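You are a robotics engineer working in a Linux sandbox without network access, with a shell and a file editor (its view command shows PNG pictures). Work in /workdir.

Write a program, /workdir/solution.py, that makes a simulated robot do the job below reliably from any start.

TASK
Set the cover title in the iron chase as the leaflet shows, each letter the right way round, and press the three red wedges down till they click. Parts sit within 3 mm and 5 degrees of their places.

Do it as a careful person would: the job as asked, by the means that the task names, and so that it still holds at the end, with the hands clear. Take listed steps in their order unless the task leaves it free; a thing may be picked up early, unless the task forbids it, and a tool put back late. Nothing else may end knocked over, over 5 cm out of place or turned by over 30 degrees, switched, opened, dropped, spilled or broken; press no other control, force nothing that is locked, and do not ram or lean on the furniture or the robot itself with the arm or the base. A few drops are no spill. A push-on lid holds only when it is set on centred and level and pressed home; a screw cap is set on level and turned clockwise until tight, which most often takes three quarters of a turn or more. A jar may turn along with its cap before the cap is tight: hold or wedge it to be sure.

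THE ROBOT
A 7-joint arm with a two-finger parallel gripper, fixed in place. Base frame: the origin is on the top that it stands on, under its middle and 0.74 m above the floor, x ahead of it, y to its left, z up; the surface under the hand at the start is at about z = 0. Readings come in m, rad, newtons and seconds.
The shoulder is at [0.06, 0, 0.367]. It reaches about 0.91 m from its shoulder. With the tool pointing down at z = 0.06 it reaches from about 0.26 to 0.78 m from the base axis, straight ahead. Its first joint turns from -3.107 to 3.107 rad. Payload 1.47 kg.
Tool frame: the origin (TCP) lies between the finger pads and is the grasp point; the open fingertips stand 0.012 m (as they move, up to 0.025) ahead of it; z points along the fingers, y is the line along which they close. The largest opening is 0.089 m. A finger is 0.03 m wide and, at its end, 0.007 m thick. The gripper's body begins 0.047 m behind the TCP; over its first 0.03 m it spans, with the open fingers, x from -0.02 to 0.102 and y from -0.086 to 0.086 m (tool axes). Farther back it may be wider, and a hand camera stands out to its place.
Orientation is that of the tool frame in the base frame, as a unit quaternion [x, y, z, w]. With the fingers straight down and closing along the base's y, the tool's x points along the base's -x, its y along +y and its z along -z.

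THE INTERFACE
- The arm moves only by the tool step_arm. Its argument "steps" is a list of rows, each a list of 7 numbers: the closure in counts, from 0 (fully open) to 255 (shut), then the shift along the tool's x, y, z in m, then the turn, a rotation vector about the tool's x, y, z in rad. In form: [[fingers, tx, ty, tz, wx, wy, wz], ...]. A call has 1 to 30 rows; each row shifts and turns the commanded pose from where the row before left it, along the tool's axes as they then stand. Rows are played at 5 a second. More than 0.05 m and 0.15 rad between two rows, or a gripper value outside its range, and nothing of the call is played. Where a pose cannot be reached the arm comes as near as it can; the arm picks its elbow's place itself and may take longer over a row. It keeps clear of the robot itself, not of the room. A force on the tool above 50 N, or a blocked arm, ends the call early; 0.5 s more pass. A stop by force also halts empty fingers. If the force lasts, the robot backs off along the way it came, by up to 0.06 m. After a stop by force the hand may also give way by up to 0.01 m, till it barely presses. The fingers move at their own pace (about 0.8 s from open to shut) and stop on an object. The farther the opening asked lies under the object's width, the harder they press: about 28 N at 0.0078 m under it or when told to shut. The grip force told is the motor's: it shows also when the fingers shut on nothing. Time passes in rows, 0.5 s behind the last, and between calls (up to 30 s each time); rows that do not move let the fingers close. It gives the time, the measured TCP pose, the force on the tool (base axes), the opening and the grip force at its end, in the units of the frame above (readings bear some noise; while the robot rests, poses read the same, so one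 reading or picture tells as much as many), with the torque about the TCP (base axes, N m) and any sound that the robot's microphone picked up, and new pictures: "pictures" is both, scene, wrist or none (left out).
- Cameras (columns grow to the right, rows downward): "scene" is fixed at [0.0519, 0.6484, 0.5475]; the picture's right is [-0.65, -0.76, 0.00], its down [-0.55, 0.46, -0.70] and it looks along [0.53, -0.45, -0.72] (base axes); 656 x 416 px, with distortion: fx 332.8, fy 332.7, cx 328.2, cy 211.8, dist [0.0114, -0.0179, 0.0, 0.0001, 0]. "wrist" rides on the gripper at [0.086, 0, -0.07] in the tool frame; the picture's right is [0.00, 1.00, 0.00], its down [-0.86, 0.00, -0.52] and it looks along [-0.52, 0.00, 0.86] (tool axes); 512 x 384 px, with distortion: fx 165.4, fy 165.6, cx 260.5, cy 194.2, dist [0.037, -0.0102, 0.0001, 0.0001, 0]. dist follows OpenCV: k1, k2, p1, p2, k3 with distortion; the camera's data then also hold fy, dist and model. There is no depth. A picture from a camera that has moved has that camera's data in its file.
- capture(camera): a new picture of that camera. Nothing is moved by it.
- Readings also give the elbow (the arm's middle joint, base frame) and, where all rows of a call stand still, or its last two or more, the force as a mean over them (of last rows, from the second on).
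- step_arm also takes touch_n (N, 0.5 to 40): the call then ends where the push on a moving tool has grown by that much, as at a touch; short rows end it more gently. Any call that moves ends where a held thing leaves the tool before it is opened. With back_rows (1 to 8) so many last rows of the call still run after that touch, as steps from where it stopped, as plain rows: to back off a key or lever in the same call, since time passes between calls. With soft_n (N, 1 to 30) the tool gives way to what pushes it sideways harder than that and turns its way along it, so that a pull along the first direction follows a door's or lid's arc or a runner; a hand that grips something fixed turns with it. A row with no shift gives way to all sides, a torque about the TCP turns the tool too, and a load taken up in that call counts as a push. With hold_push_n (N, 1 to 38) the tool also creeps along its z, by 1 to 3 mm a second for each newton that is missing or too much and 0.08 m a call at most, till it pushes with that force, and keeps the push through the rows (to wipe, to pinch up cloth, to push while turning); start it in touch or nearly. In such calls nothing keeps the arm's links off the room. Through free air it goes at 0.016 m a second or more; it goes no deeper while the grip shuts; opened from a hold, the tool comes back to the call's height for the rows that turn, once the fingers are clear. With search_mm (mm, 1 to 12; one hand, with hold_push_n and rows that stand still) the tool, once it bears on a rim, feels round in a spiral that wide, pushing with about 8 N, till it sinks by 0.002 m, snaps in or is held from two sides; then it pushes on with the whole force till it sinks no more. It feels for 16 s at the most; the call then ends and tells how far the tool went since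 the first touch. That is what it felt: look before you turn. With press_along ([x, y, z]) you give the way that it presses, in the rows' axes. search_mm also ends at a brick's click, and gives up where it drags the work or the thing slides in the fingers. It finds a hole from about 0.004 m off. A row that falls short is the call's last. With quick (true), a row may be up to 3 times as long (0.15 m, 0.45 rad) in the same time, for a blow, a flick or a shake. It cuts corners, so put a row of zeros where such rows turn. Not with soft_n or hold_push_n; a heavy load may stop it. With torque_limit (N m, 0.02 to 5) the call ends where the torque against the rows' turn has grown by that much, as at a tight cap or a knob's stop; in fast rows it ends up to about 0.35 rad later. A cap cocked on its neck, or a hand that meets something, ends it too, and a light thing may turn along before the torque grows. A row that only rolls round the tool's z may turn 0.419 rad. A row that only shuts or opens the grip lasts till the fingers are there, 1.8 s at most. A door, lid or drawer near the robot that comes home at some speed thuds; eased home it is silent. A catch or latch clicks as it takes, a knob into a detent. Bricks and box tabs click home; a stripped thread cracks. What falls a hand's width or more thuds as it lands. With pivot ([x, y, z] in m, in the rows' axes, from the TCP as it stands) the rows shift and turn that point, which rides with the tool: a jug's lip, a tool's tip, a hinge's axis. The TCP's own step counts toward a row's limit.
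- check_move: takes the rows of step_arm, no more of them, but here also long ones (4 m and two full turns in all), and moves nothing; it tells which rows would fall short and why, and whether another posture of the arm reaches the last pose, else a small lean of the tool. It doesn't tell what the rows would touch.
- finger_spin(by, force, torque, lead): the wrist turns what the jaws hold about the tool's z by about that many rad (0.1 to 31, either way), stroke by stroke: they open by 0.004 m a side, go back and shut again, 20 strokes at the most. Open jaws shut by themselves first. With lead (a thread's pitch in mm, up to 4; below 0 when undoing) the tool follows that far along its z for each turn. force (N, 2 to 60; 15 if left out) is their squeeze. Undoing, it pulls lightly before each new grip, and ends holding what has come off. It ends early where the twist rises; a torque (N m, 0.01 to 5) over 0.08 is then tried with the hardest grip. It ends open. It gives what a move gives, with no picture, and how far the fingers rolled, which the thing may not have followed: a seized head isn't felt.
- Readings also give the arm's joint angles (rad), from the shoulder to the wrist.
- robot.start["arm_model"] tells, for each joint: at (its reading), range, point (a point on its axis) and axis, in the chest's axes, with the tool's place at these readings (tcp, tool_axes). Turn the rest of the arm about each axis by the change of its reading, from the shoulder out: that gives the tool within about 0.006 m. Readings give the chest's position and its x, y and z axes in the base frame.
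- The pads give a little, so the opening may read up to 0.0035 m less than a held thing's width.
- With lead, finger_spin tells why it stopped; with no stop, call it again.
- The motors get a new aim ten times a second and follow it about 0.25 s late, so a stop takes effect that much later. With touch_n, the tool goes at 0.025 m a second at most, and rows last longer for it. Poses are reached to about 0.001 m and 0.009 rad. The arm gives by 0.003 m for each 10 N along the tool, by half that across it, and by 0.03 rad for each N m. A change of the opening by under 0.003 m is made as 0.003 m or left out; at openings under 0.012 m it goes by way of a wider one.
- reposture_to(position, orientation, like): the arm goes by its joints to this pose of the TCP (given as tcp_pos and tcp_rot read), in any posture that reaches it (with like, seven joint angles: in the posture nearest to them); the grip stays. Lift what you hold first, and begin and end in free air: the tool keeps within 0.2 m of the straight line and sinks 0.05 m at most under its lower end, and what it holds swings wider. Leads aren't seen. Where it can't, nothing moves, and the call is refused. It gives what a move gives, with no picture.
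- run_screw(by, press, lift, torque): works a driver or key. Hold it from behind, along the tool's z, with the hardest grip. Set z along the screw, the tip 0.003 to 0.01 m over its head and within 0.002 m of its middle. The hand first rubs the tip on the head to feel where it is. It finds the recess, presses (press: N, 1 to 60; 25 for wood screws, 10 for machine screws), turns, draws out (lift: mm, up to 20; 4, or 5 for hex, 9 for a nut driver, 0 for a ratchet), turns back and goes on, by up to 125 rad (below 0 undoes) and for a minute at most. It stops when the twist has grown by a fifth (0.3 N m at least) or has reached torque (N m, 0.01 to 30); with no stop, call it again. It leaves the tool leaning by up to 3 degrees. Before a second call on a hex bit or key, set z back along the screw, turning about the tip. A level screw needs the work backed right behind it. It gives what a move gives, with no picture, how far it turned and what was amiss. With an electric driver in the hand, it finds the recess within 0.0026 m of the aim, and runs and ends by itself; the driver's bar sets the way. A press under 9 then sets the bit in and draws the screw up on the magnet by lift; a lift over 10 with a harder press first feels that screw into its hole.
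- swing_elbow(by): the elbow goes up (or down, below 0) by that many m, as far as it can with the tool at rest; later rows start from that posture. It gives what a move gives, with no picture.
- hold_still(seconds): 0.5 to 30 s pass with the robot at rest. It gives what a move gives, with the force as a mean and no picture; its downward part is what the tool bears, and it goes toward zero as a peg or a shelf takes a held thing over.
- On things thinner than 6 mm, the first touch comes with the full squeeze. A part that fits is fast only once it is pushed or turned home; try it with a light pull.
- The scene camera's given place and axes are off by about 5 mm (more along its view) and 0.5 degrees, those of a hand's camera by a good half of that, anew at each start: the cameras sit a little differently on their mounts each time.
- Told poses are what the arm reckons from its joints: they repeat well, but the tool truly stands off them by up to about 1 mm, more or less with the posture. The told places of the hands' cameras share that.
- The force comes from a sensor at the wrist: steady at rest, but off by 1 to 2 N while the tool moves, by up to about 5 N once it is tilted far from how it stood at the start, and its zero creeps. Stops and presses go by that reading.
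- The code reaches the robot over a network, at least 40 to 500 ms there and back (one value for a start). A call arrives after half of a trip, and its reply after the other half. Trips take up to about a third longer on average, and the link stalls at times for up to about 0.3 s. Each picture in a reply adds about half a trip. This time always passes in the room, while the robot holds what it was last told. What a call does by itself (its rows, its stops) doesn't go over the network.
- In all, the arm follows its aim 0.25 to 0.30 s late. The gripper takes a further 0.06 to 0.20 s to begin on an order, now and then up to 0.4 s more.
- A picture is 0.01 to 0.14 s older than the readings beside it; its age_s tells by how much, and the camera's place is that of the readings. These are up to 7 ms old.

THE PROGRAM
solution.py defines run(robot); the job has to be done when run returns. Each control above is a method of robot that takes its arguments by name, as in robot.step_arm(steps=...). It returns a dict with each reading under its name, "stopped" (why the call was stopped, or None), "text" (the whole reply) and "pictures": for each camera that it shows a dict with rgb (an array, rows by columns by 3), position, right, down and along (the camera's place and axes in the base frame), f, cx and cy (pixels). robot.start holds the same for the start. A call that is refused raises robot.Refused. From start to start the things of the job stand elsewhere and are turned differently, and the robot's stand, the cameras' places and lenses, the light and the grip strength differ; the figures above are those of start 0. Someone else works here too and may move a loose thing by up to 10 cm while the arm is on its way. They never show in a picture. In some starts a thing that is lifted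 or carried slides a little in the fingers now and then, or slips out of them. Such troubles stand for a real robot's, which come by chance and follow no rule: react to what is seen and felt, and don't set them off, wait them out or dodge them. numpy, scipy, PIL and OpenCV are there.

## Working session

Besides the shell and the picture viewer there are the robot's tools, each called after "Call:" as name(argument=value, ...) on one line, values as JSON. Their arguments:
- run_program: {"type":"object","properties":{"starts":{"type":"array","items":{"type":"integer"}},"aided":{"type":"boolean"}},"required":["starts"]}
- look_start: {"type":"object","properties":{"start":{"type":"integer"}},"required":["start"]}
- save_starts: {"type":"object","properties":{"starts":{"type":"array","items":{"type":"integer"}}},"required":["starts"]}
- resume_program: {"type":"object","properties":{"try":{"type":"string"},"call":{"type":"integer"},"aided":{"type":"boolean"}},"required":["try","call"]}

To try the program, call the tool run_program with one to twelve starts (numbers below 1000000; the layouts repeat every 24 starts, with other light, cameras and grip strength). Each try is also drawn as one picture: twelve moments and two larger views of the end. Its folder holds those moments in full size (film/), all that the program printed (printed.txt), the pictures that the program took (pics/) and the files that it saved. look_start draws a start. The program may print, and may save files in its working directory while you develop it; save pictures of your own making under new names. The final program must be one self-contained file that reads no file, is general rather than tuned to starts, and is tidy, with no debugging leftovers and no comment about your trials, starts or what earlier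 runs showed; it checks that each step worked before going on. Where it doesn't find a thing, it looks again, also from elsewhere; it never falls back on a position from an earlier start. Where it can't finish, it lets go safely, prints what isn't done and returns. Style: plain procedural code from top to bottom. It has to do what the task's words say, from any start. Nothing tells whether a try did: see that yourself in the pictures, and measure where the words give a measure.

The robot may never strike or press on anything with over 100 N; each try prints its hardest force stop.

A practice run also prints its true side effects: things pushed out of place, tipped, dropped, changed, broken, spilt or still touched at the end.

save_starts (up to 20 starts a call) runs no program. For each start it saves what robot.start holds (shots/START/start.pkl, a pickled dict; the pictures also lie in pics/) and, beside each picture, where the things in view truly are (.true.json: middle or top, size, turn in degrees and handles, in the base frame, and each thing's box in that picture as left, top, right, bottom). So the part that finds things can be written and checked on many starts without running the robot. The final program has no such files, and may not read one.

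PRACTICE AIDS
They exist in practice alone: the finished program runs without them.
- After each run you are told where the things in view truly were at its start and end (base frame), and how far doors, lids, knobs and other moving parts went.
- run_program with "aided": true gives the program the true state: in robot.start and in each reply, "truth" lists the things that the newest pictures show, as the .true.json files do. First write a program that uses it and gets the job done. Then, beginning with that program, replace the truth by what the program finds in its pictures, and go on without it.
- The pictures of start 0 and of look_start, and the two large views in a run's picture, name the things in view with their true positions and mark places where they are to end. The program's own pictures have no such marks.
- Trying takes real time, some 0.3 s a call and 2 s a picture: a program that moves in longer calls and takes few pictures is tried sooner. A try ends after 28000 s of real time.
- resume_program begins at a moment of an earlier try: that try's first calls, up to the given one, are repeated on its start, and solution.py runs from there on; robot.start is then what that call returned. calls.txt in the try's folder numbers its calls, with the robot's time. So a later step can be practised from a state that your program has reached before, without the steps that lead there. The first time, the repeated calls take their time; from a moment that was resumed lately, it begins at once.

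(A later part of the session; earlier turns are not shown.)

```bash
cd /workdir && cat src/35_find.py
```

```text
# ---------------------------------------------------------------- finding the bench

def outline_filter(size, yaw, cell, rim):
    """A filter that weighs the inside of a turned rectangle against a rim round it."""
    half = int((np.linalg.norm(size[:2]) / 2 + rim) / cell) + 1
    ticks = np.arange(-half, half + 1) * cell
    over = (np.abs(np.stack(np.meshgrid(ticks, ticks), -1) @ turn((0, 0, yaw))[:2, :2]) - size[:2] / 2).max(-1)
    inside, around = over < 0, (over > 0.3 * rim) & (over < rim)
    return np.float32(inside / inside.sum() - around / around.sum())


def level_prior(z):
    """For a thing that lies flat with its middle at that height."""
    return lambda frame: (np.r_[0, 0, z - frame[2, 3], swing(frame[:3, 2], UP)], np.diag([1e3, 1e3, 1e10, 1e9, 1e9, 1]))


def find_mat(views):
    """The mat is warmer in colour than the table; its y axis points away from the robot."""
    cell = 0.005
    xs, ys = np.meshgrid(np.arange(-0.5, 1.1, cell), np.arange(-1.0, 1.1, cell))
    grid = np.stack([xs, ys, np.full_like(xs, MAT[2])], -1)
    warming = 0
    for view in views:
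        places = pixels(view, grid)
        free = cv2.erode(sample(view.free, places), np.ones((5, 5))) > 0.9
        warming = warming + 4 * slope(blurred(sample(view.chroma.sum(-1), places), 1.0)) * free
    best = (-np.inf, None)
    for yaw in np.radians(np.arange(0, 180, 1.5)):
        score = 0
        for normal, (depth, length) in ((np.exp(1j * yaw), MAT[:2] / 2), (1j * np.exp(1j * yaw), MAT[1::-1] / 2)):
            kernel = np.zeros((201, 201), np.float32)
            for side in (1, -1):
                line = (side * depth + 1j * np.arange(-length, length, cell)) * normal / cell + (100.5 + 100.5j)
                kernel[line.imag.astype(int), line.real.astype(int)] = -side
            step = np.float32(np.clip((warming * normal.conj()).real, -0.4, 0.4))
            score = score + cv2.filter2D(step, -1, kernel, borderType=cv2.BORDER_CONSTANT)
        if score.max() > best[0]:
            best = (score.max(), flat(xs.flat[score.argmax()], ys.flat[score.argmax()], 0, yaw))
    mat = best[1]
    return mat if mat[:2, 1] @ (mat[:2, 3] - SHOULDER) > 0 else mat @ flat(0, 0, 0, np.pi)


def refit_mat(job, views):
    slab = fit(views, form_of("mat", 0.01), shifted(job.mat, MAT[2] / 2 * UP), level_prior(MAT[2] / 2),
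               fixtures(job), spreads=(10, 8, 5, 3, 2, 1))
    job.mat = flat(*slab[:2, 3], 0, yaw_of(slab[:3, 0]))


def find_leaflet(job, views):
    """The leaflet leans back behind the mat; job.leaflet is the middle of its foot."""
    board = pose(axes=turn((LEAFLET_SLOPE, 0, 0))) @ pose((0, LEAFLET[1] / 2, 0))
    frames = np.array([job.mat @ flat(slide, LEAFLET_FOOT, 0, yaw) @ board
                       for slide in (-0.06, -0.03, 0, 0.03, 0.06) for yaw in np.radians(np.arange(-3, 3.1, 1))])
    job.leaflet = search(views, form_of("leaflet", 0.015), frames, 0.018, 0.002)[0][1] @ inverse(board)


# ---------------------------------------------------------------- finding the things on it

def within(frame, size, point):
    return (np.abs(carry(inverse(frame), point)[..., :2]) < size[:2] / 2).all(-1)


def floor_height(job):
    return job.chase[2, 3] + CHASE[2] / 2 - BED[2]


def chase_walls(job):
    """The walls and ribs of the chase, as boxes."""
    wall, middle = (CHASE[0] - BED[0]) / 2, (CHASE + BED) / 4
    boxes = [((side * middle[0], 0, 0), (wall, *CHASE[1:])) for side in (1, -1)]
    boxes += [((0, side * middle[1], 0), (CHASE[0], wall, CHASE[2])) for side in (1, -1)]
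    boxes += [((x, y, 0), (*(RIB if y < -0.05 else RIB[::-1]), CHASE[2])) for x, y in RIBS]
    return [(job.chase @ pose(place), np.array(size)) for place, size in boxes]


def ground(job, point):
    """The height of what a part would stand on there."""
    if job.chase is not None and within(job.chase, CHASE, point):
        return floor_height(job) + (0 if within(job.chase, BED, point) else BED[2])
    return MAT[2] if within(job.mat, MAT, point) else 0.0


def tilt_of(kind, frame):
    """The turn that would lay the part flat."""
    return swing(frame[:3, :3] @ up_of(kind, frame[:3, :3]), UP)


def settled(job, kind, frame):
    """The pose in which a part comes to rest if it is let go in that one."""
    level = turn(tilt_of(kind, frame)) @ frame[:3, :3]
    return pose((*frame[:2, 3], ground(job, frame[:3, 3]) + height_of(kind, level)), level)


def resting_prior(job, kind, guess, firm):
    """If firm, the part lies flat on the ground. Else it has the guess's tilt and height, unless seen far from them."""
    def prior(frame):
        if firm:
            rise = ground(job, frame[:3, 3]) + height_of(kind, frame[:3, :3]) - frame[2, 3]
            return np.r_[0, 0, rise, tilt_of(kind, frame)], np.diag([1e4, 1e4, 2e7, 1e6, 1e6, 10])
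        tilt, rise = swing(frame[:3, :3] @ guess[2, :3], UP), guess[2, 3] - frame[2, 3]
        level, low = 4 / (0.05 ** 2 + tilt @ tilt), 4 / (0.002 ** 2 + rise ** 2)
        return np.r_[0, 0, rise, tilt], np.diag([1e4, 1e4, low, level, level, 10])
    return prior


def lies_flat(job, kind, frame):
    rise = frame[2, 3] - height_of(kind, frame[:3, :3]) - ground(job, frame[:3, 3])
    return np.linalg.norm(tilt_of(kind, frame)) < 0.02 and abs(rise) < 1.5 * MM


def is_sunk(job, kind, frame):
    """Whether a part in that pose would reach into the mat."""
    core = size_of(kind) / 2 - (WEDGE_TAPER.max() if kind in WEDGES else MM)
    points = carry(frame, lattice(-core, core, 0.005))
    return (within(job.mat, MAT - 0.005, points) & (points[:, 2] < MAT[2] - 0.003)).any()


def resting_poses(job, kind, spot, axes, yaws):
    """Ways for a part to rest at the spot: flat on the ground or, at the mat's edge, across it."""
    flats = [turn((0, 0, yaw)) @ axes for yaw in yaws]
    options = [(turned, ground(job, spot)) for turned in flats]
    local = carry(inverse(job.mat), spot)
    for side in (0, 1):
        outward = np.sign(local[side]) * job.mat[:3, side]
        beyond = abs(local[side]) - MAT[side] / 2
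        for turned in flats:
            extent = np.abs(outward @ turned) @ size_of(kind) / 2
            if -0.012 < beyond < extent + 0.012:
                tilt = min(0.4, MAT[2] / (extent + np.clip(beyond, 0.3 * extent, extent)))
                options += [(turn(tilt * np.cross(UP, outward)) @ turned, 0.0), (turned, MAT[2] - ground(job, spot))]
    return np.array([pose((*spot[:2], base + height_of(kind, turned)), turned) for turned, base in options])


def fallen_poses(job, kind, spot, axes, yaws):
    """Ways for a part to rest on the chase or on the parts in it: flat on top of them, or leaning against them."""
    steep = 0.35 * BLOCK_LENGTH * MM / size_of(kind).max()
    options = [(np.eye(3), level) for level in (0.0, 0.0135, 0.021)]
    options += [(turn(steep * times * job.chase[:3, side]), 0.0) for times in (-2, -1, 1, 2) for side in (0, 1)]
    turns = [(tilt @ turn((0, 0, yaw)) @ axes, floor_height(job) + level) for tilt, level in options for yaw in yaws]
    return np.array([pose((*spot[:2], base + height_of(kind, turned)), turned) for turned, base in turns])


def sharpness(view, point):
    """Pixels for each square millimetre of the bench at that point."""
    middle, ahead, aside = pixels(view, point + MM * np.array([(0, 0, 0), (1, 0, 0), (0, 1, 0)]))
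    return abs(((ahead - middle) * np.conj(aside - middle)).imag)


def views_on(job, views, point, count):
    """The views that show the point best."""
    ring = point + corners_of((0.03, 0.03, 0.01))
    worth = [sharpness(view, point) * (sample(view.free, pixels(view, ring))
                                       * ~hidden(ring, eye_of(view)[:3, 3], fixtures(job))).mean() ** 2
             for view in views]
    return [views[i] for i in np.argsort(worth)[::-1][:count] if worth[i] > max(0.06, 0.1 * max(worth))]


def cue_maps(job, views, middle, size):
    """The bench from above: redness and yellowness as against the mat's, and where corners are."""
    xs, ys = np.meshgrid(*(np.arange(-half, half, CELL) for half in np.asarray(size) / 2))
    grid = carry(pose((*middle[:2], 0.02), job.mat[:3, :3]), np.stack([xs, ys, 0 * xs], -1))
    total, weight = np.zeros(xs.shape + (3,), np.float32), np.zeros(xs.shape, np.float32)
    for view in views:
        places, eye = pixels(view, grid), eye_of(view)[:3, 3]
        free = sample(view.free, places) > 0.9
        free[free] = ~hidden(eye + (grid[free] - eye) * eye[2] / (eye[2] - 0.02), eye, fixtures(job))
        edges = sample(view.edges, places) * free
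        edges *= np.abs(edges) ** 3
        corners = blurred(np.abs(edges), 3.5) - np.abs(blurred(edges, 3.5))
        share = np.float32(free * (eye[2] - 0.02) ** 2 / np.linalg.norm(grid - eye, axis=-1) ** 4)
        total += share[..., None] * np.dstack([sample(view.chroma, places) - job.tint, corners])
        weight += share
    red, yellow, corners = cv2.split(total / (weight[..., None] + 1))
    return Record(grid=grid, red=red, yellow=yellow, corners=corners, weight=weight)


def tint_of(job, views):
    """The mat's colour, which the other colours are measured against."""
    points = carry(job.mat, list(product(np.linspace(-0.42, 0.42, 40), np.linspace(-0.14, 0.14, 14), [MAT[2]])))
    colours = [sample(view.chroma, places)[sample(view.free, places) > 0.9]
               for view in views for places in [pixels(view, points)]]
    return np.median(np.concatenate(colours), axis=0)


def hue_of(job, views, kind, frame, boxes):
    """A part's redness and yellowness."""
    core = carry(frame, lattice(-0.35 * size_of(kind), 0.35 * size_of(kind), 0.004))
    colours = [[job.tint]]
    for view in views:
        places = pixels(view, core)
        shown = (sample(view.free, places) > 0.9) & ~hidden(core, eye_of(view)[:3, 3], boxes)
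        colours.append(sample(view.chroma, places)[shown])
    return np.median(np.concatenate(colours), axis=0) - job.tint


def peaks(maps, cue, size, least):
    """Spots and turns at which a rectangle of that size stands out in the cue, the clearest first."""
    yaws = np.arange(0, np.pi, 0.01 / max(size)) if size[0] != size[1] else [0.0]
    filters = [outline_filter(np.array(size), yaw, CELL, 0.012) for yaw in yaws]
    scores = np.array([cv2.filter2D(np.float32(cue), -1, kernel) for kernel in filters])
    best = scores.max(0)
    rows, columns = np.nonzero((best == cv2.dilate(best, np.ones((9, 9)))) & (best > least))
    across = yaw_of(maps.grid[0, 1] - maps.grid[0, 0])
    return [(maps.grid[row, column], across + yaws[scores[:, row, column].argmax()])
            for row, column in sorted(zip(rows, columns), key=lambda cell: -best[cell])]


def find_chase(job, views):
    """The chase is a grey rectangle, and its red ribs tell which way round it lies."""
    maps = cue_maps(job, views, job.mat[:3, 3], MAT[:2] + 0.2)
    grey = np.clip(-maps.yellow, 0, 0.2) * within(job.mat, MAT, maps.grid)
    spot, yaw = peaks(maps, grey, CHASE[:2], 0.0)[0]
    frames = np.array([flat(*spot[:2], CHASE_LEVEL, yaw + quarter + swerve)
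                       for quarter in (0, np.pi / 2) for swerve in np.arange(-0.3, 0.31, 0.03)])
    views = views_on(job, views, spot, 4)
    frame = search(views, form_of("chase", 0.008), frames, 0.045, 0.003)[0][1]
    frame = fit(views, form_of("chase", 0.004), frame, level_prior(CHASE_LEVEL), spreads=(3, 2, 1.2))
    ribs = np.c_[RIBS, np.zeros(len(RIBS))]
    return max((frame, frame @ flat(0, 0, 0, np.pi)),
               key=lambda option: sum(sample(blurred(view.chroma[..., 0], 2), pixels(view, carry(option, ribs))).sum()
                                      for view in views))


def box_of(thing):
    return thing.frame, size_of(thing.kind)


def appraise(job, views, kind, frame, others, loose=False):
    """Fit a part of that kind from that pose, and weigh the evidence for it."""
    form = form_of(kind, 0.003 if kind in BARS else 0.002)
    boxes = [box_of(thing) for thing in others if distance(thing.frame, frame) < 0.16] + fixtures(job)[:1]
    if distance(job.chase, frame) < 0.2:
        boxes += chase_walls(job)
    firm = lies_flat(job, kind, frame) and not loose
    frame = fit(views, form, frame, resting_prior(job, kind, frame, firm), boxes, spreads=(1.5, 1.0, 0.7, 0.5))
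    match, seen = support(views, form, frame, boxes)
    read, odds = legibility(views, kind, frame) if kind in LETTERS else (0.0, 1.0)
    hue, ranges = hue_of(job, views, kind, frame, boxes), np.array(HUES.get(kind, HUES["block"]))
    off_colour = np.abs(hue - np.clip(hue, *ranges.T)).max()
    merit = (match - 0.3) * seen * odds * (1 if firm else 0.9) * (0.9 if kind in SPARE and read < 0.5 else 1)
    real = match > (0.36 if read > LEGIBLE else 0.45) and seen > 12 and off_colour < 0.15 \
        and not is_sunk(job, kind, frame)
    return Record(kind=kind, frame=frame, match=match, read=read, odds=odds, off_colour=off_colour, merit=merit,
                  real=real, examined=False)


def candidates(job, views, options, spot, yaws, reach, others, poses=resting_poses):
    """The parts that could explain the spot, out of the options (kind and way of lying); the best first."""
    trials = []
    for kind, axes in options:
        frames = poses(job, kind, spot, axes, yaws)
        form = form_of(kind, 0.007 if kind in BARS else 0.004)
        trials += [(score, kind, frame) for score, frame in search(views[:3], form, frames, reach, 0.002)[:3]]
    trials.sort(key=lambda trial: -trial[0])
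    found = [appraise(job, views, kind, frame, others) for _, kind, frame in trials[:8]]
    found.sort(key=lambda thing: -thing.merit)
    found += [appraise(job, views, thing.kind, thing.frame, others, loose=True) for thing in found[:2]]
    return sorted((thing for thing in found if thing.real), key=lambda thing: -thing.merit)


def recognise(job, views, options, spot, yaws, reach, poses=resting_poses):
    """The best of the candidates that has its kind's colour and is none of the known parts, or None."""
    return next((thing for thing in candidates(job, views, options, spot, yaws, reach, job.things, poses)
                 if thing.off_colour == 0 and thing.match > 0.5
                 and not any(overlap(thing, other) for other in job.things)), None)


def overlap(thing, other):
    core = size_of(thing.kind) / 2 - 0.003
    return gap_to_box(carry(thing.frame, lattice(-core, core, 0.006)), *box_of(other)).min() < -MM


def lying(kinds):
    return [(kind, axes) for kind in kinds for axes in ways_to_lie(kind)[:1 if kind in BARS else None]]


def upright(kinds):
    return [(kind, np.eye(3)) for kind in kinds]


def unaccounted(job, kinds):
    """Those of the kinds of which a part has not been found."""
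    return [kind for kind in kinds if sum(thing.kind == kind for thing in job.things) < STOCK.count(kind)]


def scan(job, views, middle, size, thorough=True):
    """Add the parts in that patch of the bench that are not known yet; if thorough, also blocks that can't be read."""
    maps = cue_maps(job, views, middle, size)

    def free(points, berth):
        room = np.full(points.shape[:-1], 1.0)
        for frame, sides in [box_of(thing) for thing in job.things] + chase_walls(job):
            room = np.minimum(room, gap_to_box(points * (1, 1, 0) + frame[2, 3] * UP, frame, sides))
        return room > berth

    def try_spots(cue, footprint, least, options, legible=-1.0):
        for spot, yaw in peaks(maps, cue, footprint, least):
            kinds = [kind for kind, _ in options()]
            near = views_on(job, views, spot, 4)
            if kinds and near and free(spot, 0.003 if kinds[0] not in LETTERS else 0.008):
                yaws = yaw + np.arange(-0.08, 0.09, 0.04) if kinds[0] in BARS else np.arange(0, 2 * np.pi, np.pi / 12)
                thing = recognise(job, near, options(), spot, yaws, 0.01)
                if thing and thing.read > legible:
                    job.things.append(thing)

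    def any_way(kinds):
        return lambda: upright(kinds) + lying(kinds) if unaccounted(job, kinds) else []

    try_spots(np.clip(maps.red - maps.yellow - 0.45, 0, 0.3), (0.034, 0.019), 0.12, any_way(WEDGES))
    try_spots(np.clip(maps.yellow - maps.red - 0.15, 0, 0.2), (0.098, 0.016), 0.05, any_way(["side bar"]))
    try_spots(np.clip(maps.red, 0, 0.25), (0.129, 0.014), 0.06, any_way(["long bar", "thin strip"]))
    wooden = maps.corners * (maps.yellow > -0.2)
    try_spots(wooden, (0.022, 0.022), 0.03, lambda: upright(LETTERS) if unaccounted(job, LETTERS) else [], LEGIBLE)
    if thorough and unaccounted(job, LETTERS):
        try_spots(wooden * free(maps.grid, 0.006), (0.022, 0.022), 0.02,
                  lambda: upright(unaccounted(job, LETTERS)) + lying(unaccounted(job, LETTERS)))


def scan_chase(job, views, middle, reach):
    """Add the missing parts that have fallen on the chase, within that reach of the middle."""
    ticks = np.arange(-round(reach / 0.025), round(reach / 0.025) + 1) * 0.025
    spots = middle + np.array(list(product(ticks, ticks, [0])))
    for kind in unaccounted(job, dict.fromkeys(slot.kind for slot in job.slots)):
        yaws = np.arange(0, 2 * np.pi / min(len(likenesses(kind)), 2), 0.008 / size_of(kind).max())
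        options = upright([kind]) + lying([kind])
        found = [recognise(job, views_on(job, views, spot, 4), options, spot, yaws, 0.012, fallen_poses)
                 for spot in spots[within(job.chase, CHASE + 0.05, spots)]]
        job.things += sorted(filter(None, found), key=lambda thing: thing.merit)[-1:]
```

```bash
cd /workdir && cat src/40_look.py
```

```text
# ---------------------------------------------------------------- keeping track of the bench

def photograph(job, target, height, ahead, heading=None, firm=0.02):
    travel(job, viewpoint(job, target, height, ahead, heading, firm), WIDE, picture=True)
    return job.reply


def photographs(job, stations):
    """Pictures from those of the stations that the hand can get to."""
    replies = []
    for station in stations:
        try:
            replies.append(photograph(job, *station))
        except Trouble:
            rise(job)
    return replies


def look(job, stations):
    return [view_of(job, reply) for reply in photographs(job, stations)]


def others_than(job, thing):
    return [other for other in job.things if other is not thing]


def forget(job, thing):
    job.things = others_than(job, thing)


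def in_chase(job, thing):
    return thing is not job.held and within(job.chase, CHASE, thing.frame[:3, 3])


def move_chase(job, frame):
    """Note where the chase is; what lies in it goes along."""
    for thing in job.things:
        if in_chase(job, thing):
            thing.frame = frame @ inverse(job.chase) @ thing.frame
    job.chase = frame


def chase_match(job, views, frame):
    """Fit the chase from that pose; give the pose and how well the pictures bear it out."""
    boxes = [(frame @ inverse(job.chase) @ thing.frame if in_chase(job, thing) else thing.frame, size_of(thing.kind))
             for thing in job.things if thing is job.held or distance(thing.frame, frame) < 0.2] + fixtures(job)
    form = form_of("chase", 0.003)
    frame = fit(views, form, frame, level_prior(CHASE_LEVEL), boxes + chase_walls(Record(chase=frame))[:4])
    return frame, support(views, form, frame, boxes + chase_walls(Record(chase=frame))[:4])[0]


def follow_chase(job, views):
    """Bring the chase's place up to date, even if it has been shifted."""
    frame, match = chase_match(job, views, job.chase)
    for reach, step, swerve, count in ((0.02, 0.002, 0.15, 11), (0.12, 0.003, 0.8, 41)):
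        if match < CHASE_MATCH:
            frames = np.array([job.chase @ flat(0, 0, 0, yaw) for yaw in np.linspace(-swerve, swerve, count)])
            guess = search(views[:2], form_of("chase", 0.012), frames, reach, step)[0][1]
            frame, match = max((frame, match), chase_match(job, views, guess), key=lambda result: result[1])
    if match < CHASE_MATCH:
        raise Trouble("the chase is not to be seen")
    move_chase(job, frame)


def shows(job, view, thing):
    """Whether the picture has the part from near by and from well above."""
    eye, middle = eye_of(view)[:3, 3], thing.frame[:3, 3]
    points = carry(thing.frame, lattice(-size_of(thing.kind) / 2, size_of(thing.kind) / 2, 0.015))
    share = (sample(view.free, pixels(view, points)) * ~hidden(points, eye, fixtures(job))).mean()
    near = np.linalg.norm(eye - middle) < min(0.26, (eye - middle)[2] / 0.6)
    return near and share > (0.7 if thing.kind in BARS else 0.95)


def seek_again(job, views, thing, reach):
    """The part as the pictures show it near its last pose, or None."""
    spot, level = thing.frame[:3, 3], turn(tilt_of(thing.kind, thing.frame)) @ thing.frame[:3, :3]
    others = others_than(job, thing)
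    found = [appraise(job, views, thing.kind, thing.frame, others)]
    if not (found[0].real and found[0].match > 0.55 and (found[0].read > 0.75 or thing.examined)):
        found[0].merit *= 1.15
        found += candidates(job, views, [(thing.kind, level)], spot, np.arange(-0.2, 0.21, 0.05), reach, others)
    return max((one for one in found if one.real), key=lambda one: one.merit, default=None)


def review(job, views, middle, size, thorough=False, left_out=None):
    """Check the loose parts against new pictures, and look in that patch for those that are missing."""
    for thing in [thing for thing in others_than(job, left_out) if not is_placed(job, thing)]:
        near = views_on(job, [view for view in views if shows(job, view, thing)], thing.frame[:3, 3], 4)
        if near:
            again = appraise(job, near, thing.kind, thing.frame, others_than(job, thing))
            if not (again.real and again.match > 0.55):
                again = seek_again(job, near, thing, 0.008) or again
            if again.match < 0.38 or again.off_colour > 0.15 or thing.read > LEGIBLE and again.odds < 0.6:
                forget(job, thing)
            elif again.real and lies_flat(job, thing.kind, thing.frame):
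                thing.frame = again.frame
    if unaccounted(job, STOCK):
        scan(job, views, middle, size, thorough)


def read_form(job, views):
    """Measure the chase and the parts that have been set in it; tell for each slot in view whether its part showed."""
    follow_chase(job, views)
    shown = []
    for slot in job.slots:
        thing = part_in(job, slot)
        if thing is None and not (slot.begun and unaccounted(job, [slot.kind])):
            continue
        expected = thing or Record(kind=slot.kind, frame=job.chase @ slot.place, examined=False)
        near = views_on(job, [view for view in views if shows(job, view, expected)], expected.frame[:3, 3], 3)
        if near:
            found = seek_again(job, near, expected, 0.004 if slot.kind not in LETTERS else 0.014)
            good = found is not None and (found.read > 0.5 or slot.kind not in LETTERS)
            if good and thing is not None:
                thing.frame = found.frame
            elif good:
                job.things.append(found)
            shown.append((slot, good))
    return shown


def is_unread(job, thing):
    return thing.kind in LETTERS and thing.read < 0.5 and not is_placed(job, thing)


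def unread_letters(job):
    """The letters of which a block has not been read yet."""
    read = [thing.kind for thing in job.things if not is_unread(job, thing)]
    return [kind for kind in LETTERS if read.count(kind) < STOCK.count(kind)]


def identify(job, thing):
    """See from all sides how a wedge lies, or a block that could not be read; look at such a block's face, too."""
    spot, yaws = thing.frame[:3, 3], np.arange(0, 2 * np.pi, np.pi / 12)
    views = look(job, [(spot, 0.14, -0.02, bearing(spot) + swerve, 0.2) for swerve in (-2.3, -0.8, 0.8, 2.3)])
    forget(job, thing)
    kinds = unaccounted(job, WEDGES) if thing.kind in WEDGES else unread_letters(job)
    options = upright(kinds if thing.kind in WEDGES else LETTERS) + lying(kinds)
    poses = fallen_poses if in_chase(job, thing) or thing.frame[2, 3] > 0.025 else resting_poses
    found = recognise(job, views, options, spot, yaws, 0.012, poses)
    if found and found.kind in LETTERS and abs(found.frame[2, 2]) < 0.5:
        views = look(job, [(spot, 0.13, -0.06, yaw_of(found.frame[:3, 2]), 0.3)]) + views
        found = recognise(job, views, options, spot, yaws, 0.012, poses) or found
    if found and (found.kind in WEDGES or found.read > 0.5 or found.frame[2, 2] < 0.5):
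        found.examined = True
        job.things.append(found)


def identify_all(job):
    """Examine what is in doubt; then once more any block that was guessed to be a letter that lies elsewhere."""
    for thing in list(job.things):
        if thing.kind not in BARS and thing.read < LEGIBLE and not thing.examined and not is_placed(job, thing):
            identify(job, thing)
    for thing in list(job.things):
        if is_unread(job, thing) and thing.kind not in unread_letters(job):
            identify(job, thing)


def sweep(job):
    """Pictures of the whole mat, from close enough to read the letters."""
    spots = [carry(job.mat, (along, across * (-1) ** i, 0.025))
             for i, along in enumerate((-0.42, -0.25, -0.08, 0.08, 0.25, 0.42)) for across in (0.09, -0.09)]
    spots = min(spots, spots[::-1], key=lambda order: np.linalg.norm(order[0] - job.aim[:3, 3]))
    return photographs(job, [(spot, 0.22, 0.05, bearing(spot)) for spot in spots])


def calibrate(job, replies):
    """Find how the camera sits on the hand: seen from all sides, the chase has to show in one place."""
    spot = job.chase[:3, 3]
    replies = replies + photographs(job, [(spot, 0.17, 0.05, bearing(spot) + swerve, 0.2) for swerve in (-2.1, 0, 2.1)])
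    views = [view_of(job, reply) for reply in replies
             if np.linalg.norm(reply["pictures"]["wrist"]["position"][:2] - spot[:2]) < 0.22]
    job.chase = fit(views, form_of("chase", 0.004), job.chase, level_prior(CHASE_LEVEL), fixtures(job),
                    spreads=(4, 3, 2, 2, 1.2, 1.2, 0.7, 0.7, 0.5, 0.5), mount=job.mount)
    return replies, all(chase_match(job, [view], job.chase)[1] > CHASE_MATCH for view in views[-3:])


def survey(job):
    """Find the mat, the leaflet, the chase and the parts."""
    scene = view_of(job, job.robot.start, "scene")
    job.mat = find_mat([scene])
    find_leaflet(job, [scene])
    for _ in range(3):
        job.chase, job.mount = None, np.eye(4)
        replies = sweep(job)
        views = [view_of(job, reply) for reply in replies]
        refit_mat(job, views)
        job.tint = tint_of(job, views)
        job.chase = find_chase(job, views)
        views.clear()
        replies, sure = calibrate(job, replies)
        if sure:
            views = [view_of(job, reply) for reply in replies]
            refit_mat(job, views)
            find_leaflet(job, views)
            scan(job, views, job.mat[:3, 3], MAT[:2] + 0.24)
            identify_all(job)
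            return
    raise Trouble("the chase was not found")


def look_round(job, spot):
    """Look at the surroundings of a spot from three sides."""
    spot = np.r_[spot[:2], 0.02]
    aslant = [(spot, 0.17, 0.02, bearing(spot) + swerve, 0.1) for swerve in (1.2, -1.2)]
    views = look(job, [(spot, 0.19, 0.07)] + aslant)
    shown = read_form(job, views) if views and distance(pose(spot), job.chase) < 0.15 else []
    review(job, views, spot, (0.4, 0.4), thorough=True)
    scan_chase(job, views, spot, 0.075)
    identify_all(job)
    for slot, good in shown:
        if not good and distance(pose(spot), job.chase @ slot.place) < 0.04 and stray_part(job) is None:
            forget(job, part_in(job, slot))


def look_at_form(job):
    """Pictures of the chase's four quarters."""
    return look(job, [(carry(job.chase, (x, y, 0.01)), 0.17, 0.07) for x, y in product((-0.04, 0.04), (0.025, -0.025))])


def survey_again(job):
    views = [view_of(job, reply) for reply in sweep(job)]
    try:
        follow_chase(job, views_on(job, views, job.chase[:3, 3], 4))
    except Trouble:
        move_chase(job, find_chase(job, views))
    views += look_at_form(job)
    read_form(job, views[-4:])
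    review(job, views, job.mat[:3, 3], MAT[:2] + 0.4, thorough=True)
    scan_chase(job, views, job.chase[:3, 3], 0.125)
    identify_all(job)
```

```bash
cd /workdir && cat src/45_grips.py
```

```text
# ---------------------------------------------------------------- the places in the chase

def slot_for(kind, place, aside, across, depth, offset=0.0, pushes=(LEFTWARDS, UPWARDS), yaw=0.0, snug=False):
    """Where a part belongs, how far aside it is set down, how it is held for that and which ways it is pushed."""
    place = flat(*place, CHASE[2] / 2 - BED[2] + size_of(kind)[2] / 2, yaw)
    return Record(kind=kind, place=place, entry=shifted(place, MM * np.r_[aside, 0]), across=across, depth=depth * MM,
                  offset=offset * MM, pushes=pushes, snug=snug, tries=0, begun=False, presses=0, clicked=False)


def lay_out():
    """The slots in the leaflet's order. Parts go in with room for the fingers and are then pushed home."""
    left, top = -BED[0] / 2, BED[1] / 2
    slots, y = [], top
    for bar, line in zip(("long bar", "thin strip"), LINES):
        length, width, _ = size_of(bar)
        slots.append(slot_for(bar, (left + length / 2, y - width / 2), (3, -18), 1, 11, snug=True))
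        x, y = left, y - width - BLOCK_LENGTH * MM
        for letter in line:
            width, length, _ = size_of(letter)
            slots.append(slot_for(letter, (x + width / 2, y + length / 2), (4, -10.5), 1, 11.5,
                                  (FINGER_WIDTH - width) / 2 / MM + 1.5, snug=True))
            x += width
    length, width, _ = size_of("long bar")
    slots.append(slot_for("long bar", (left + length / 2, y - width / 2), (30, -6), 1, 11.5, 51.5))
    x, y = left + length, y - width
    length, width, _ = size_of("side bar")
    slots.append(slot_for("side bar", (x + width / 2, top - length / 2), (5, -16.5), 1, 6.5, -50, (UPWARDS, LEFTWARDS),
                          np.pi / 2))
    for first, second in (RIBS[:2], RIBS[2:4]):
        slots.append(slot_for("short wedge", ((first[0] + second[0]) / 2, (y - top) / 2), (0, -0.5), 0, 7.5, -8.5, ()))
    slots.append(slot_for("long wedge", ((x + width - left) / 2, (RIBS[4][1] + RIBS[5][1]) / 2), (0.5, 0), 0, 7.5, -8.5,
                          (), np.pi / 2))
    return slots


def miss_of(job, thing, slot):
    """How far a part is off the slot: along the chase's axes, and by what angle."""
    frame = inverse(job.chase) @ thing.frame
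    turns = [turn_vector(frame[:3, :3] @ same @ slot.place[:3, :3].T) for same in likenesses(thing.kind)]
    return frame[:3, 3] - slot.place[:3, 3], np.linalg.norm(turns, axis=1).min()


def part_in(job, slot):
    """The part that stands in the slot or where it can be pushed into it from, or None."""
    aside = np.abs(slot.entry[:3, 3] - slot.place[:3, 3])
    reach = np.maximum(aside + 0.006, 0.018) if slot.pushes else aside + 0.004
    for thing in job.things:
        if thing.kind == slot.kind and thing is not job.held:
            (x, y, z), angle = miss_of(job, thing, slot)
            if -0.004 < x < reach[0] and -reach[1] < y < 0.004 and abs(z) < 0.004 and angle < 0.35:
                return thing
    return None


def is_placed(job, thing):
    return in_chase(job, thing) and any(thing is part_in(job, slot) for slot in job.slots if slot.kind == thing.kind)


def stray_part(job):
    """The topmost of the parts that are in the way, standing on end or lying on the chase in no slot; or None."""
    strays = [thing for thing in job.things
              if thing.frame[2, 3] > 0.045 or in_chase(job, thing) and not is_placed(job, thing)]
    return max(strays, key=lambda thing: thing.frame[2, 3], default=None)


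def outline_in_chase(job, thing):
    return carry(inverse(job.chase) @ thing.frame, hull_of(thing.kind))


def is_backed(job, thing, way):
    """Whether another part stands behind it, which a push that way has to go through."""
    across, own = np.cross(UP, way), outline_in_chase(job, thing)
    for other in others_than(job, thing):
        corners = outline_in_chase(job, other)
        spans = own @ across, corners @ across
        shared = min(map(max, spans)) - max(map(min, spans))
        if in_chase(job, other) and shared > 0.005 and -0.004 < (own @ way).min() - (corners @ way).max() < 0.02:
            return True
    return False


def way_to_go(job, thing, slot, way):
    """How far the hindmost corner of a part is from home."""
    return (carry(slot.place, hull_of(thing.kind)) @ way).min() - (outline_in_chase(job, thing) @ way).min()


def push_due(job, thing, slot):
    """The way in which a part in its slot still has to be pushed, or None."""
    for way in slot.pushes:
        slack = 0.003 if way is UPWARDS and thing.kind in LETTERS else 0.0022
        if way_to_go(job, thing, slot, way) > slack and not is_backed(job, thing, way):
            return way
    return None


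# ---------------------------------------------------------------- choosing grips

def way_in(job, thing, hold):
    """How the open hand gets to that grip on the part, and back with it; None if it can't."""
    size = size_of(thing.kind)
    tool, width = thing.frame @ hold, np.abs(hold[:3, 1]) @ size
    if clearance(job, tool, width, obstacles(job, thing)) < 1.5 * MM or posture(job.model, tool) is None:
        return None
    boxes, load = obstacles(job), carry(inverse(hold), lattice(-size / 2, size / 2, 0.01))
    height = max(CARRY_HEIGHT, carry(thing.frame, hull_of(thing.kind))[:, 2].max() + 0.052)
    outward = turn((0, 0, bearing(tool[:3, 3])))[:, 0]
    for spare, out, draw in product((0.014, 0.008), (UP - tool[:3, 1] * tool[2, 1], -tool[:3, 2]), (0, 0.04, 0.08)):
        path = [shifted(tool, back * out) for back in (0, 0.01, 0.02, 0.03)]
        path.append(shifted(path[-1], draw * outward))
        path.append(shifted(path[-1], max(0, height - path[-1][2, 3]) * UP))
        if all(clearance(job, frame, width + spare, boxes) > 2 * MM for frame in path) \
                and clearance(job, path[-1], width, (), load) > 0.005 and posture(job.model, path[-1]) is not None:
            back = [leg(path[3], step=0.006, rest=0), leg(path[4], step=0.01, rest=0), leg(path[5], step=0.015)]
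            return Record(hold=hold, width=width, opening=width + spare, tool=tool, hover=path[-1], back=back)
    return None


def hover_over(tool):
    return shifted(tool, max(0.03, CARRY_HEIGHT - tool[2, 3]) * UP)


def setting_grip(job, thing, slot):
    """A grip with which the part can go straight into the slot, or None."""
    size, options = size_of(thing.kind), []
    for less, same, sign in product((0, 0.003), likenesses(thing.kind), (1, -1)):
        if (thing.frame[:3, :3] @ same)[2, 2] < 0.85 or less > slot.depth / 3:
            continue
        closing = sign * np.eye(3)[slot.across]
        height = size[2] / 2 - slot.depth + less + tip_length(size[slot.across])
        seat = pose(slot.offset * np.eye(3)[1 - slot.across] + height * UP, np.c_[np.cross(UP, closing), closing, -UP])
        goal = job.chase @ slot.entry @ seat
        ends = [posture(job.model, frame) for frame in (thing.frame @ pose(axes=same) @ seat, goal, hover_over(goal))]
        if all(angles is not None for angles in ends) and clearance(job, goal, size[slot.across]) > 2 * MM:
            options.append((less, max(abs(angles[6]) for angles in ends), same, seat))
    for _, _, same, seat in sorted(options, key=lambda option: option[:2]):
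        grip = way_in(job, thing, pose(axes=same) @ seat)
        if grip:
            grip.same = same
            return grip
    return None


def turns_left(kind, up):
    """How often a part that has this direction up must be turned over in the hand to be upright."""
    if max((same @ up)[2] for same in likenesses(kind)) > 0.9:
        return 0
    across = np.abs(np.cross(up, UP))
    return 1 if across.max() > 0.5 and across @ size_of(kind) < 0.06 else 2


def turns_to_go(thing):
    return turns_left(thing.kind, up_of(thing.kind, thing.frame[:3, :3]))


def pad_points(kind, across):
    """Points on the faces of a part that the pads press on, and the area that each stands for."""
    low, high = -size_of(kind) / 2, size_of(kind) / 2
    if across != 2 and kind in LETTERS:
        high[2] -= RELIEF
    if across != 2 and kind in WEDGES:
        low[2] = high[2] - WEDGE_SHOULDER
    ticks = [[0.0] if axis == across else np.arange(low[axis] + MM, high[axis], 2 * MM) for axis in range(3)]
    return np.array(list(product(*ticks))), (2 * MM) ** 2


def squared(hold):
    """A grip as it is once the pads have centred the part and squared it up."""
    closing = np.round(hold[:3, 1])
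    hold = pose(axes=turn(swing(hold[:3, 1], closing))) @ hold
    return shifted(hold, -closing * (closing @ hold[:3, 3]))


def holds_with(thing, across, tool, axes, laid):
    """The grips with those tool axes that stay off the ground, now and when the part is laid down, and their costs.

    The part has the axes once it is gripped, and is then turned by laid."""
    width, corners = size_of(thing.kind)[across], hull_of(thing.kind) @ thing.frame[:3, :3].T
    along = np.cross(tool[:, 1], UP) / np.linalg.norm(np.cross(tool[:, 1], UP))
    rising = np.cross(along, tool[:, 1])
    tips = corners_of((FINGER_WIDTH, width + 2 * FINGER_THICKNESS + 0.01, 1e-6)) @ tool.T
    body = (hand_points(0.03)[1] - tip_length(width) * UP) @ tool.T
    spare = height_of(thing.kind, laid @ axes) + min((tips @ laid[2]).min(), (body @ laid[2]).min() - 0.004)
    pads, cell = pad_points(thing.kind, across)
    for gap, slide in product((0.003, 0.006, 0.0095), np.linspace(-1, 1, 17) * ((corners @ along).max() + 0.008)):
        lift = max(corners[:, 2].min() + gap, corners[:, 2].max() - 0.024) - tips[:, 2].min()
        tip = slide * along + lift / rising[2] * rising
        if rising @ laid[2] > 0.7:
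            tip += max(0, gap - spare - tip @ laid[2]) / (rising @ laid[2]) * rising
        low = spare + tip @ laid[2]
        x, _, z = ((pads @ axes.T - tip) @ tool).T
        area = cell * ((np.abs(x) < FINGER_WIDTH / 2) & (z < 0) & (z > -0.03)).sum()
        if low > 0.002 and area > 25 * MM ** 2:
            hold = pose(axes=thing.frame[:3, :3].T) @ pose(tip - tip_length(width) * tool[:, 2], tool)
            yield hold, 1e-4 / area + 8 * abs(slide) + 0.001 / min(gap, low)


def turning_grips(thing, most_left):
    """Grips on a part, each with the way up in which it can put the part down again; the best first."""
    kind, grips = thing.kind, []
    now = up_of(kind, thing.frame[:3, :3])
    for across, sign, lean, roll, up in product(range(3), (1, -1), np.radians(np.arange(-60, 61, 15)),
                                                (0, 0.33, -0.33), ups_of(kind)):
        if size_of(kind)[across] > 0.06 or max(abs(now[across]), abs(up[across])) > 0.1 \
                or now @ up < (0.9 if roll else -0.5) or turns_left(kind, up) > min(turns_left(kind, now), most_left):
            continue
        axes = turn(roll * np.cross(thing.frame[:3, across], UP)) @ thing.frame[:3, :3]
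        closing = sign * axes[:, across]
        fingers = turn(lean * closing) @ turn(swing(closing * (1, 1, 0), closing)) @ -UP
        laid = turn(swing(axes @ up, UP))
        righting = swing(laid @ fingers, -UP)
        slant = np.linalg.norm(righting)
        drop = max(0, slant - 1.07)  # what the hand can't lean, the part tips by itself once it is let go
        if drop <= (0 if kind in BARS else 0.28):
            laid = turn(righting * drop / max(slant, 1)) @ laid
            effort = 0.3 * (abs(lean) + slant) + 2 * abs(roll) + 6 * drop
            tool = np.c_[np.cross(closing, fingers), closing, fingers]
            grips += [Record(left=turns_left(kind, up), cost=cost + effort, hold=hold, axes=laid @ axes,
                             family=(across, sign, lean, roll, *up))
                      for hold, cost in holds_with(thing, across, tool, axes, laid)]
    return sorted(grips, key=lambda grip: (grip.left, grip.cost))


def free_spots(job, thing):
    """Roomy spots on the mat: first where the arm is at its ease, then farther out, where the hand can lean."""
    points = carry(job.mat, list(product(np.arange(-0.42, 0.43, 0.015), np.arange(-0.135, 0.125, 0.015), [0.015])))
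    boxes = [box_of(other) for other in others_than(job, thing)] + [(job.chase, CHASE)]
    room = np.min([gap_to_box(points, frame, size) for frame, size in boxes], axis=0)
    room = np.minimum(room, 0.025 - gap_to_box(points, job.mat, MAT + UP))
    worth = np.minimum(room, 0.045 + size_of(thing.kind).max() / 2) \
        - 0.1 * np.abs(carry(inverse(job.mat), points)[:, 1] + 0.02) \
        - 0.05 * np.linalg.norm(points - thing.frame[:3, 3], axis=1)
    spots, radii = [], np.linalg.norm(points[:, :2] - SHOULDER, axis=1)
    for count, wanted, weight in ((5, 0.47, 0.2), (10, 0.62, 0.5)):
        for point in points[np.argsort(weight * np.abs(radii - wanted) - worth)]:
            if len(spots) < count and all(np.linalg.norm(point - spot) > 0.045 for spot in spots):
                spots.append(point)
    return spots


def supposing(job, thing, put):
    """The job as it would stand with the part put there."""
    return Record(**{**vars(job), "things": others_than(job, thing) + [put], "held": None})


def can_go_on(job, thing, slot):
    """Whether the part, lying so, can be got into the slot by moves that each bring it nearer to upright."""
    left = turns_to_go(thing)
    return (staging_grip(job, thing, slot, left - 1) if left else setting_grip(job, thing, slot)) is not None


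def putting_place(job, thing, hold, axes, suits=lambda then, put: True):
    """A suitable place on the mat where the part, held so, can be put down with those axes or turned from them."""
    size = size_of(thing.kind)
    heading = heading_and_lean(pose(axes=axes) @ hold)[0] - bearing(thing.frame[:3, 3])
    swerves = sorted(np.arange(12) * np.pi / 6, key=lambda swerve: abs(wrap(swerve)) + abs(wrap(heading + swerve)))
    for spot, swerve in product(free_spots(job, thing), swerves):
        turned = turn((0, 0, swerve + bearing(spot) - bearing(thing.frame[:3, 3]))) @ axes
        put = Record(kind=thing.kind, frame=pose((*spot[:2], MAT[2] + height_of(thing.kind, turned)), turned))
        then = supposing(job, thing, put)
        outline = carry(put.frame, lattice(-size / 2, size / 2, 0.008))
        if within(job.mat, MAT - 0.02, outline).all() and not within(job.chase, CHASE, outline).any() \
                and room_round(outline, np.zeros(len(outline)), obstacles(then, put)[1:]) > 0.0135:
            grip = way_in(then, put, hold)
            if grip and suits(then, put):
                return grip
    return None


def staging_grip(job, thing, slot, most_left=2):
    """A grip with which the part can be put down at a handier place, upright if it can be, or None."""
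    tried, dead_ends = set(), [thing.frame]

    def suits(then, put):
        if any(np.abs(put.frame - frame).max() < 0.03 for frame in dead_ends):
            return False
        dead_ends.append(put.frame)
        return slot is None or can_go_on(then, put, slot)

    for option in turning_grips(thing, most_left):
        grip = option.family not in tried and way_in(job, thing, option.hold)
        if grip:
            tried.add(option.family)
            grip.put = putting_place(job, thing, squared(option.hold), option.axes, suits)
            if grip.put:
                return grip
    return None


def drag_poses(job, thing):
    """The tool's poses from and to which shut fingers on top of a part slide it to where it can be gripped."""
    size, middle = size_of(thing.kind), thing.frame[:3, 3]
    level = turn(tilt_of(thing.kind, thing.frame)) @ thing.frame[:3, :3]
    outline, boxes = carry(thing.frame, lattice(-size / 2, size / 2, 0.006)), obstacles(job, thing)
    on_table = middle[2] < height_of(thing.kind, level) + 0.002
    barriers = (boxes if on_table else boxes[1:]) + fixtures(job)

    def room(points):
        return room_round(points + 0.002 * UP, np.zeros(len(points)), [box for box in barriers if box[1][2] > 0.005])

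    def worth(way):
        edge = gap_to_box((outline + way) * (1, 1, 0), job.mat, MAT + UP)
        return min(room(outline + way), max(edge.min(), -edge.max())) - 0.1 * np.linalg.norm(way) \
            - 0.05 * abs(radius(middle + way) - 0.47)

    least = min(room(outline), 0.003) - MM
    ways = [turn((0, 0, angle))[:, 0] * length for angle in np.arange(16) * np.pi / 8 for length in (0.02, 0.04, 0.06)]
    ways = [way for way in ways if all(room(outline + way * t) > least for t in np.linspace(0, 1, 7))]
    long_axis = thing.frame[:3, size.argmax()] * size.max()
    for way in sorted(ways, key=worth, reverse=True)[:16]:
        put = Record(kind=thing.kind, frame=settled(job, thing.kind, shifted(thing.frame, way)))
        if staging_grip(supposing(job, thing, put), put, None) is None:
            continue
        for lean, along, swerve in product((0, 0.3, -0.3, 0.55), (0, 0.3, -0.3), np.arange(0, 2 * np.pi, np.pi / 4)):
            axes = tool_axes(yaw_of(long_axis) + swerve, lean * turn((0, 0, bearing(middle)))[:, 1])
            tips = hand_points(0.0)[0] @ axes.T
            contact = tips[tips[:, 2] < tips[:, 2].min() + 0.5 * MM].mean(0)
            start = pose(middle + along * long_axis + height_of(thing.kind, level) * UP - contact, axes)
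            if all(clearance(job, shifted(tool, 0.002 * UP), 0.0, boxes) > MM and posture(job.model, tool) is not None
                   for tool in (start, shifted(start, way), shifted(start, 0.04 * UP))):
                return start, shifted(start, way)
    raise Trouble(f"{name_of(thing.kind)} can't be slid into the open")


def push_poses(job, thing, slot, way):
    """The opening, and the tool's poses from and to which the fingers' edges push the part home."""
    ahead = job.chase[:3, :3] @ way
    corners, across = carry(thing.frame, hull_of(thing.kind)), np.cross(UP, ahead)
    home = (carry(job.chase @ slot.place, hull_of(thing.kind)) @ ahead).min() + 0.002
    opening, options = 0.05 if np.ptp(corners @ across) > 0.08 else 0.0, []
    for height, gap, aside, sign in product((0.004, 0.014), (0.003, 0.0015), MM * np.r_[0, 2, -2, 5, -5], (1, -1)):
        axes = tool_axes(yaw_of(sign * ahead))
        middle = thing.frame[:3, 3] + aside * across
        middle[2] = floor_height(job) + height + tip_length(opening)
        start, end = (pose(middle + (face - FINGER_WIDTH / 2 - middle @ ahead) * ahead, axes)
                      for face in ((corners @ ahead).min() - gap, home))
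        end = shifted(end, 0.0005 * job.chase[:3, :3] @ (way - LEFTWARDS - UPWARDS))
        if abs(wrap(bearing(middle) - yaw_of(axes[:, 0]))) < WRIST_TURN:
            room = min(gap, 0.002, *(clearance(job, tool, opening, obstacles(job, thing))
                                     for tool in (start, shifted(start, 0.001 * ahead))))
            cost = -room - 0.1 * gap + 0.03 * height + 0.1 * abs(aside) \
                + 1e-4 * abs(wrap(yaw_of(axes[:, 0]) - yaw_of(job.aim[:3, 0])))
            options.append((cost, room, start, end))
    for _, room, start, end in sorted(options, key=lambda option: option[0]):
        if room > 0.5 * MM and clearance(job, end, opening) > 0 and posture(job.model, start) is not None:
            return opening, start, end
    raise Trouble(f"there is no room to push {name_of(thing.kind)}")
```

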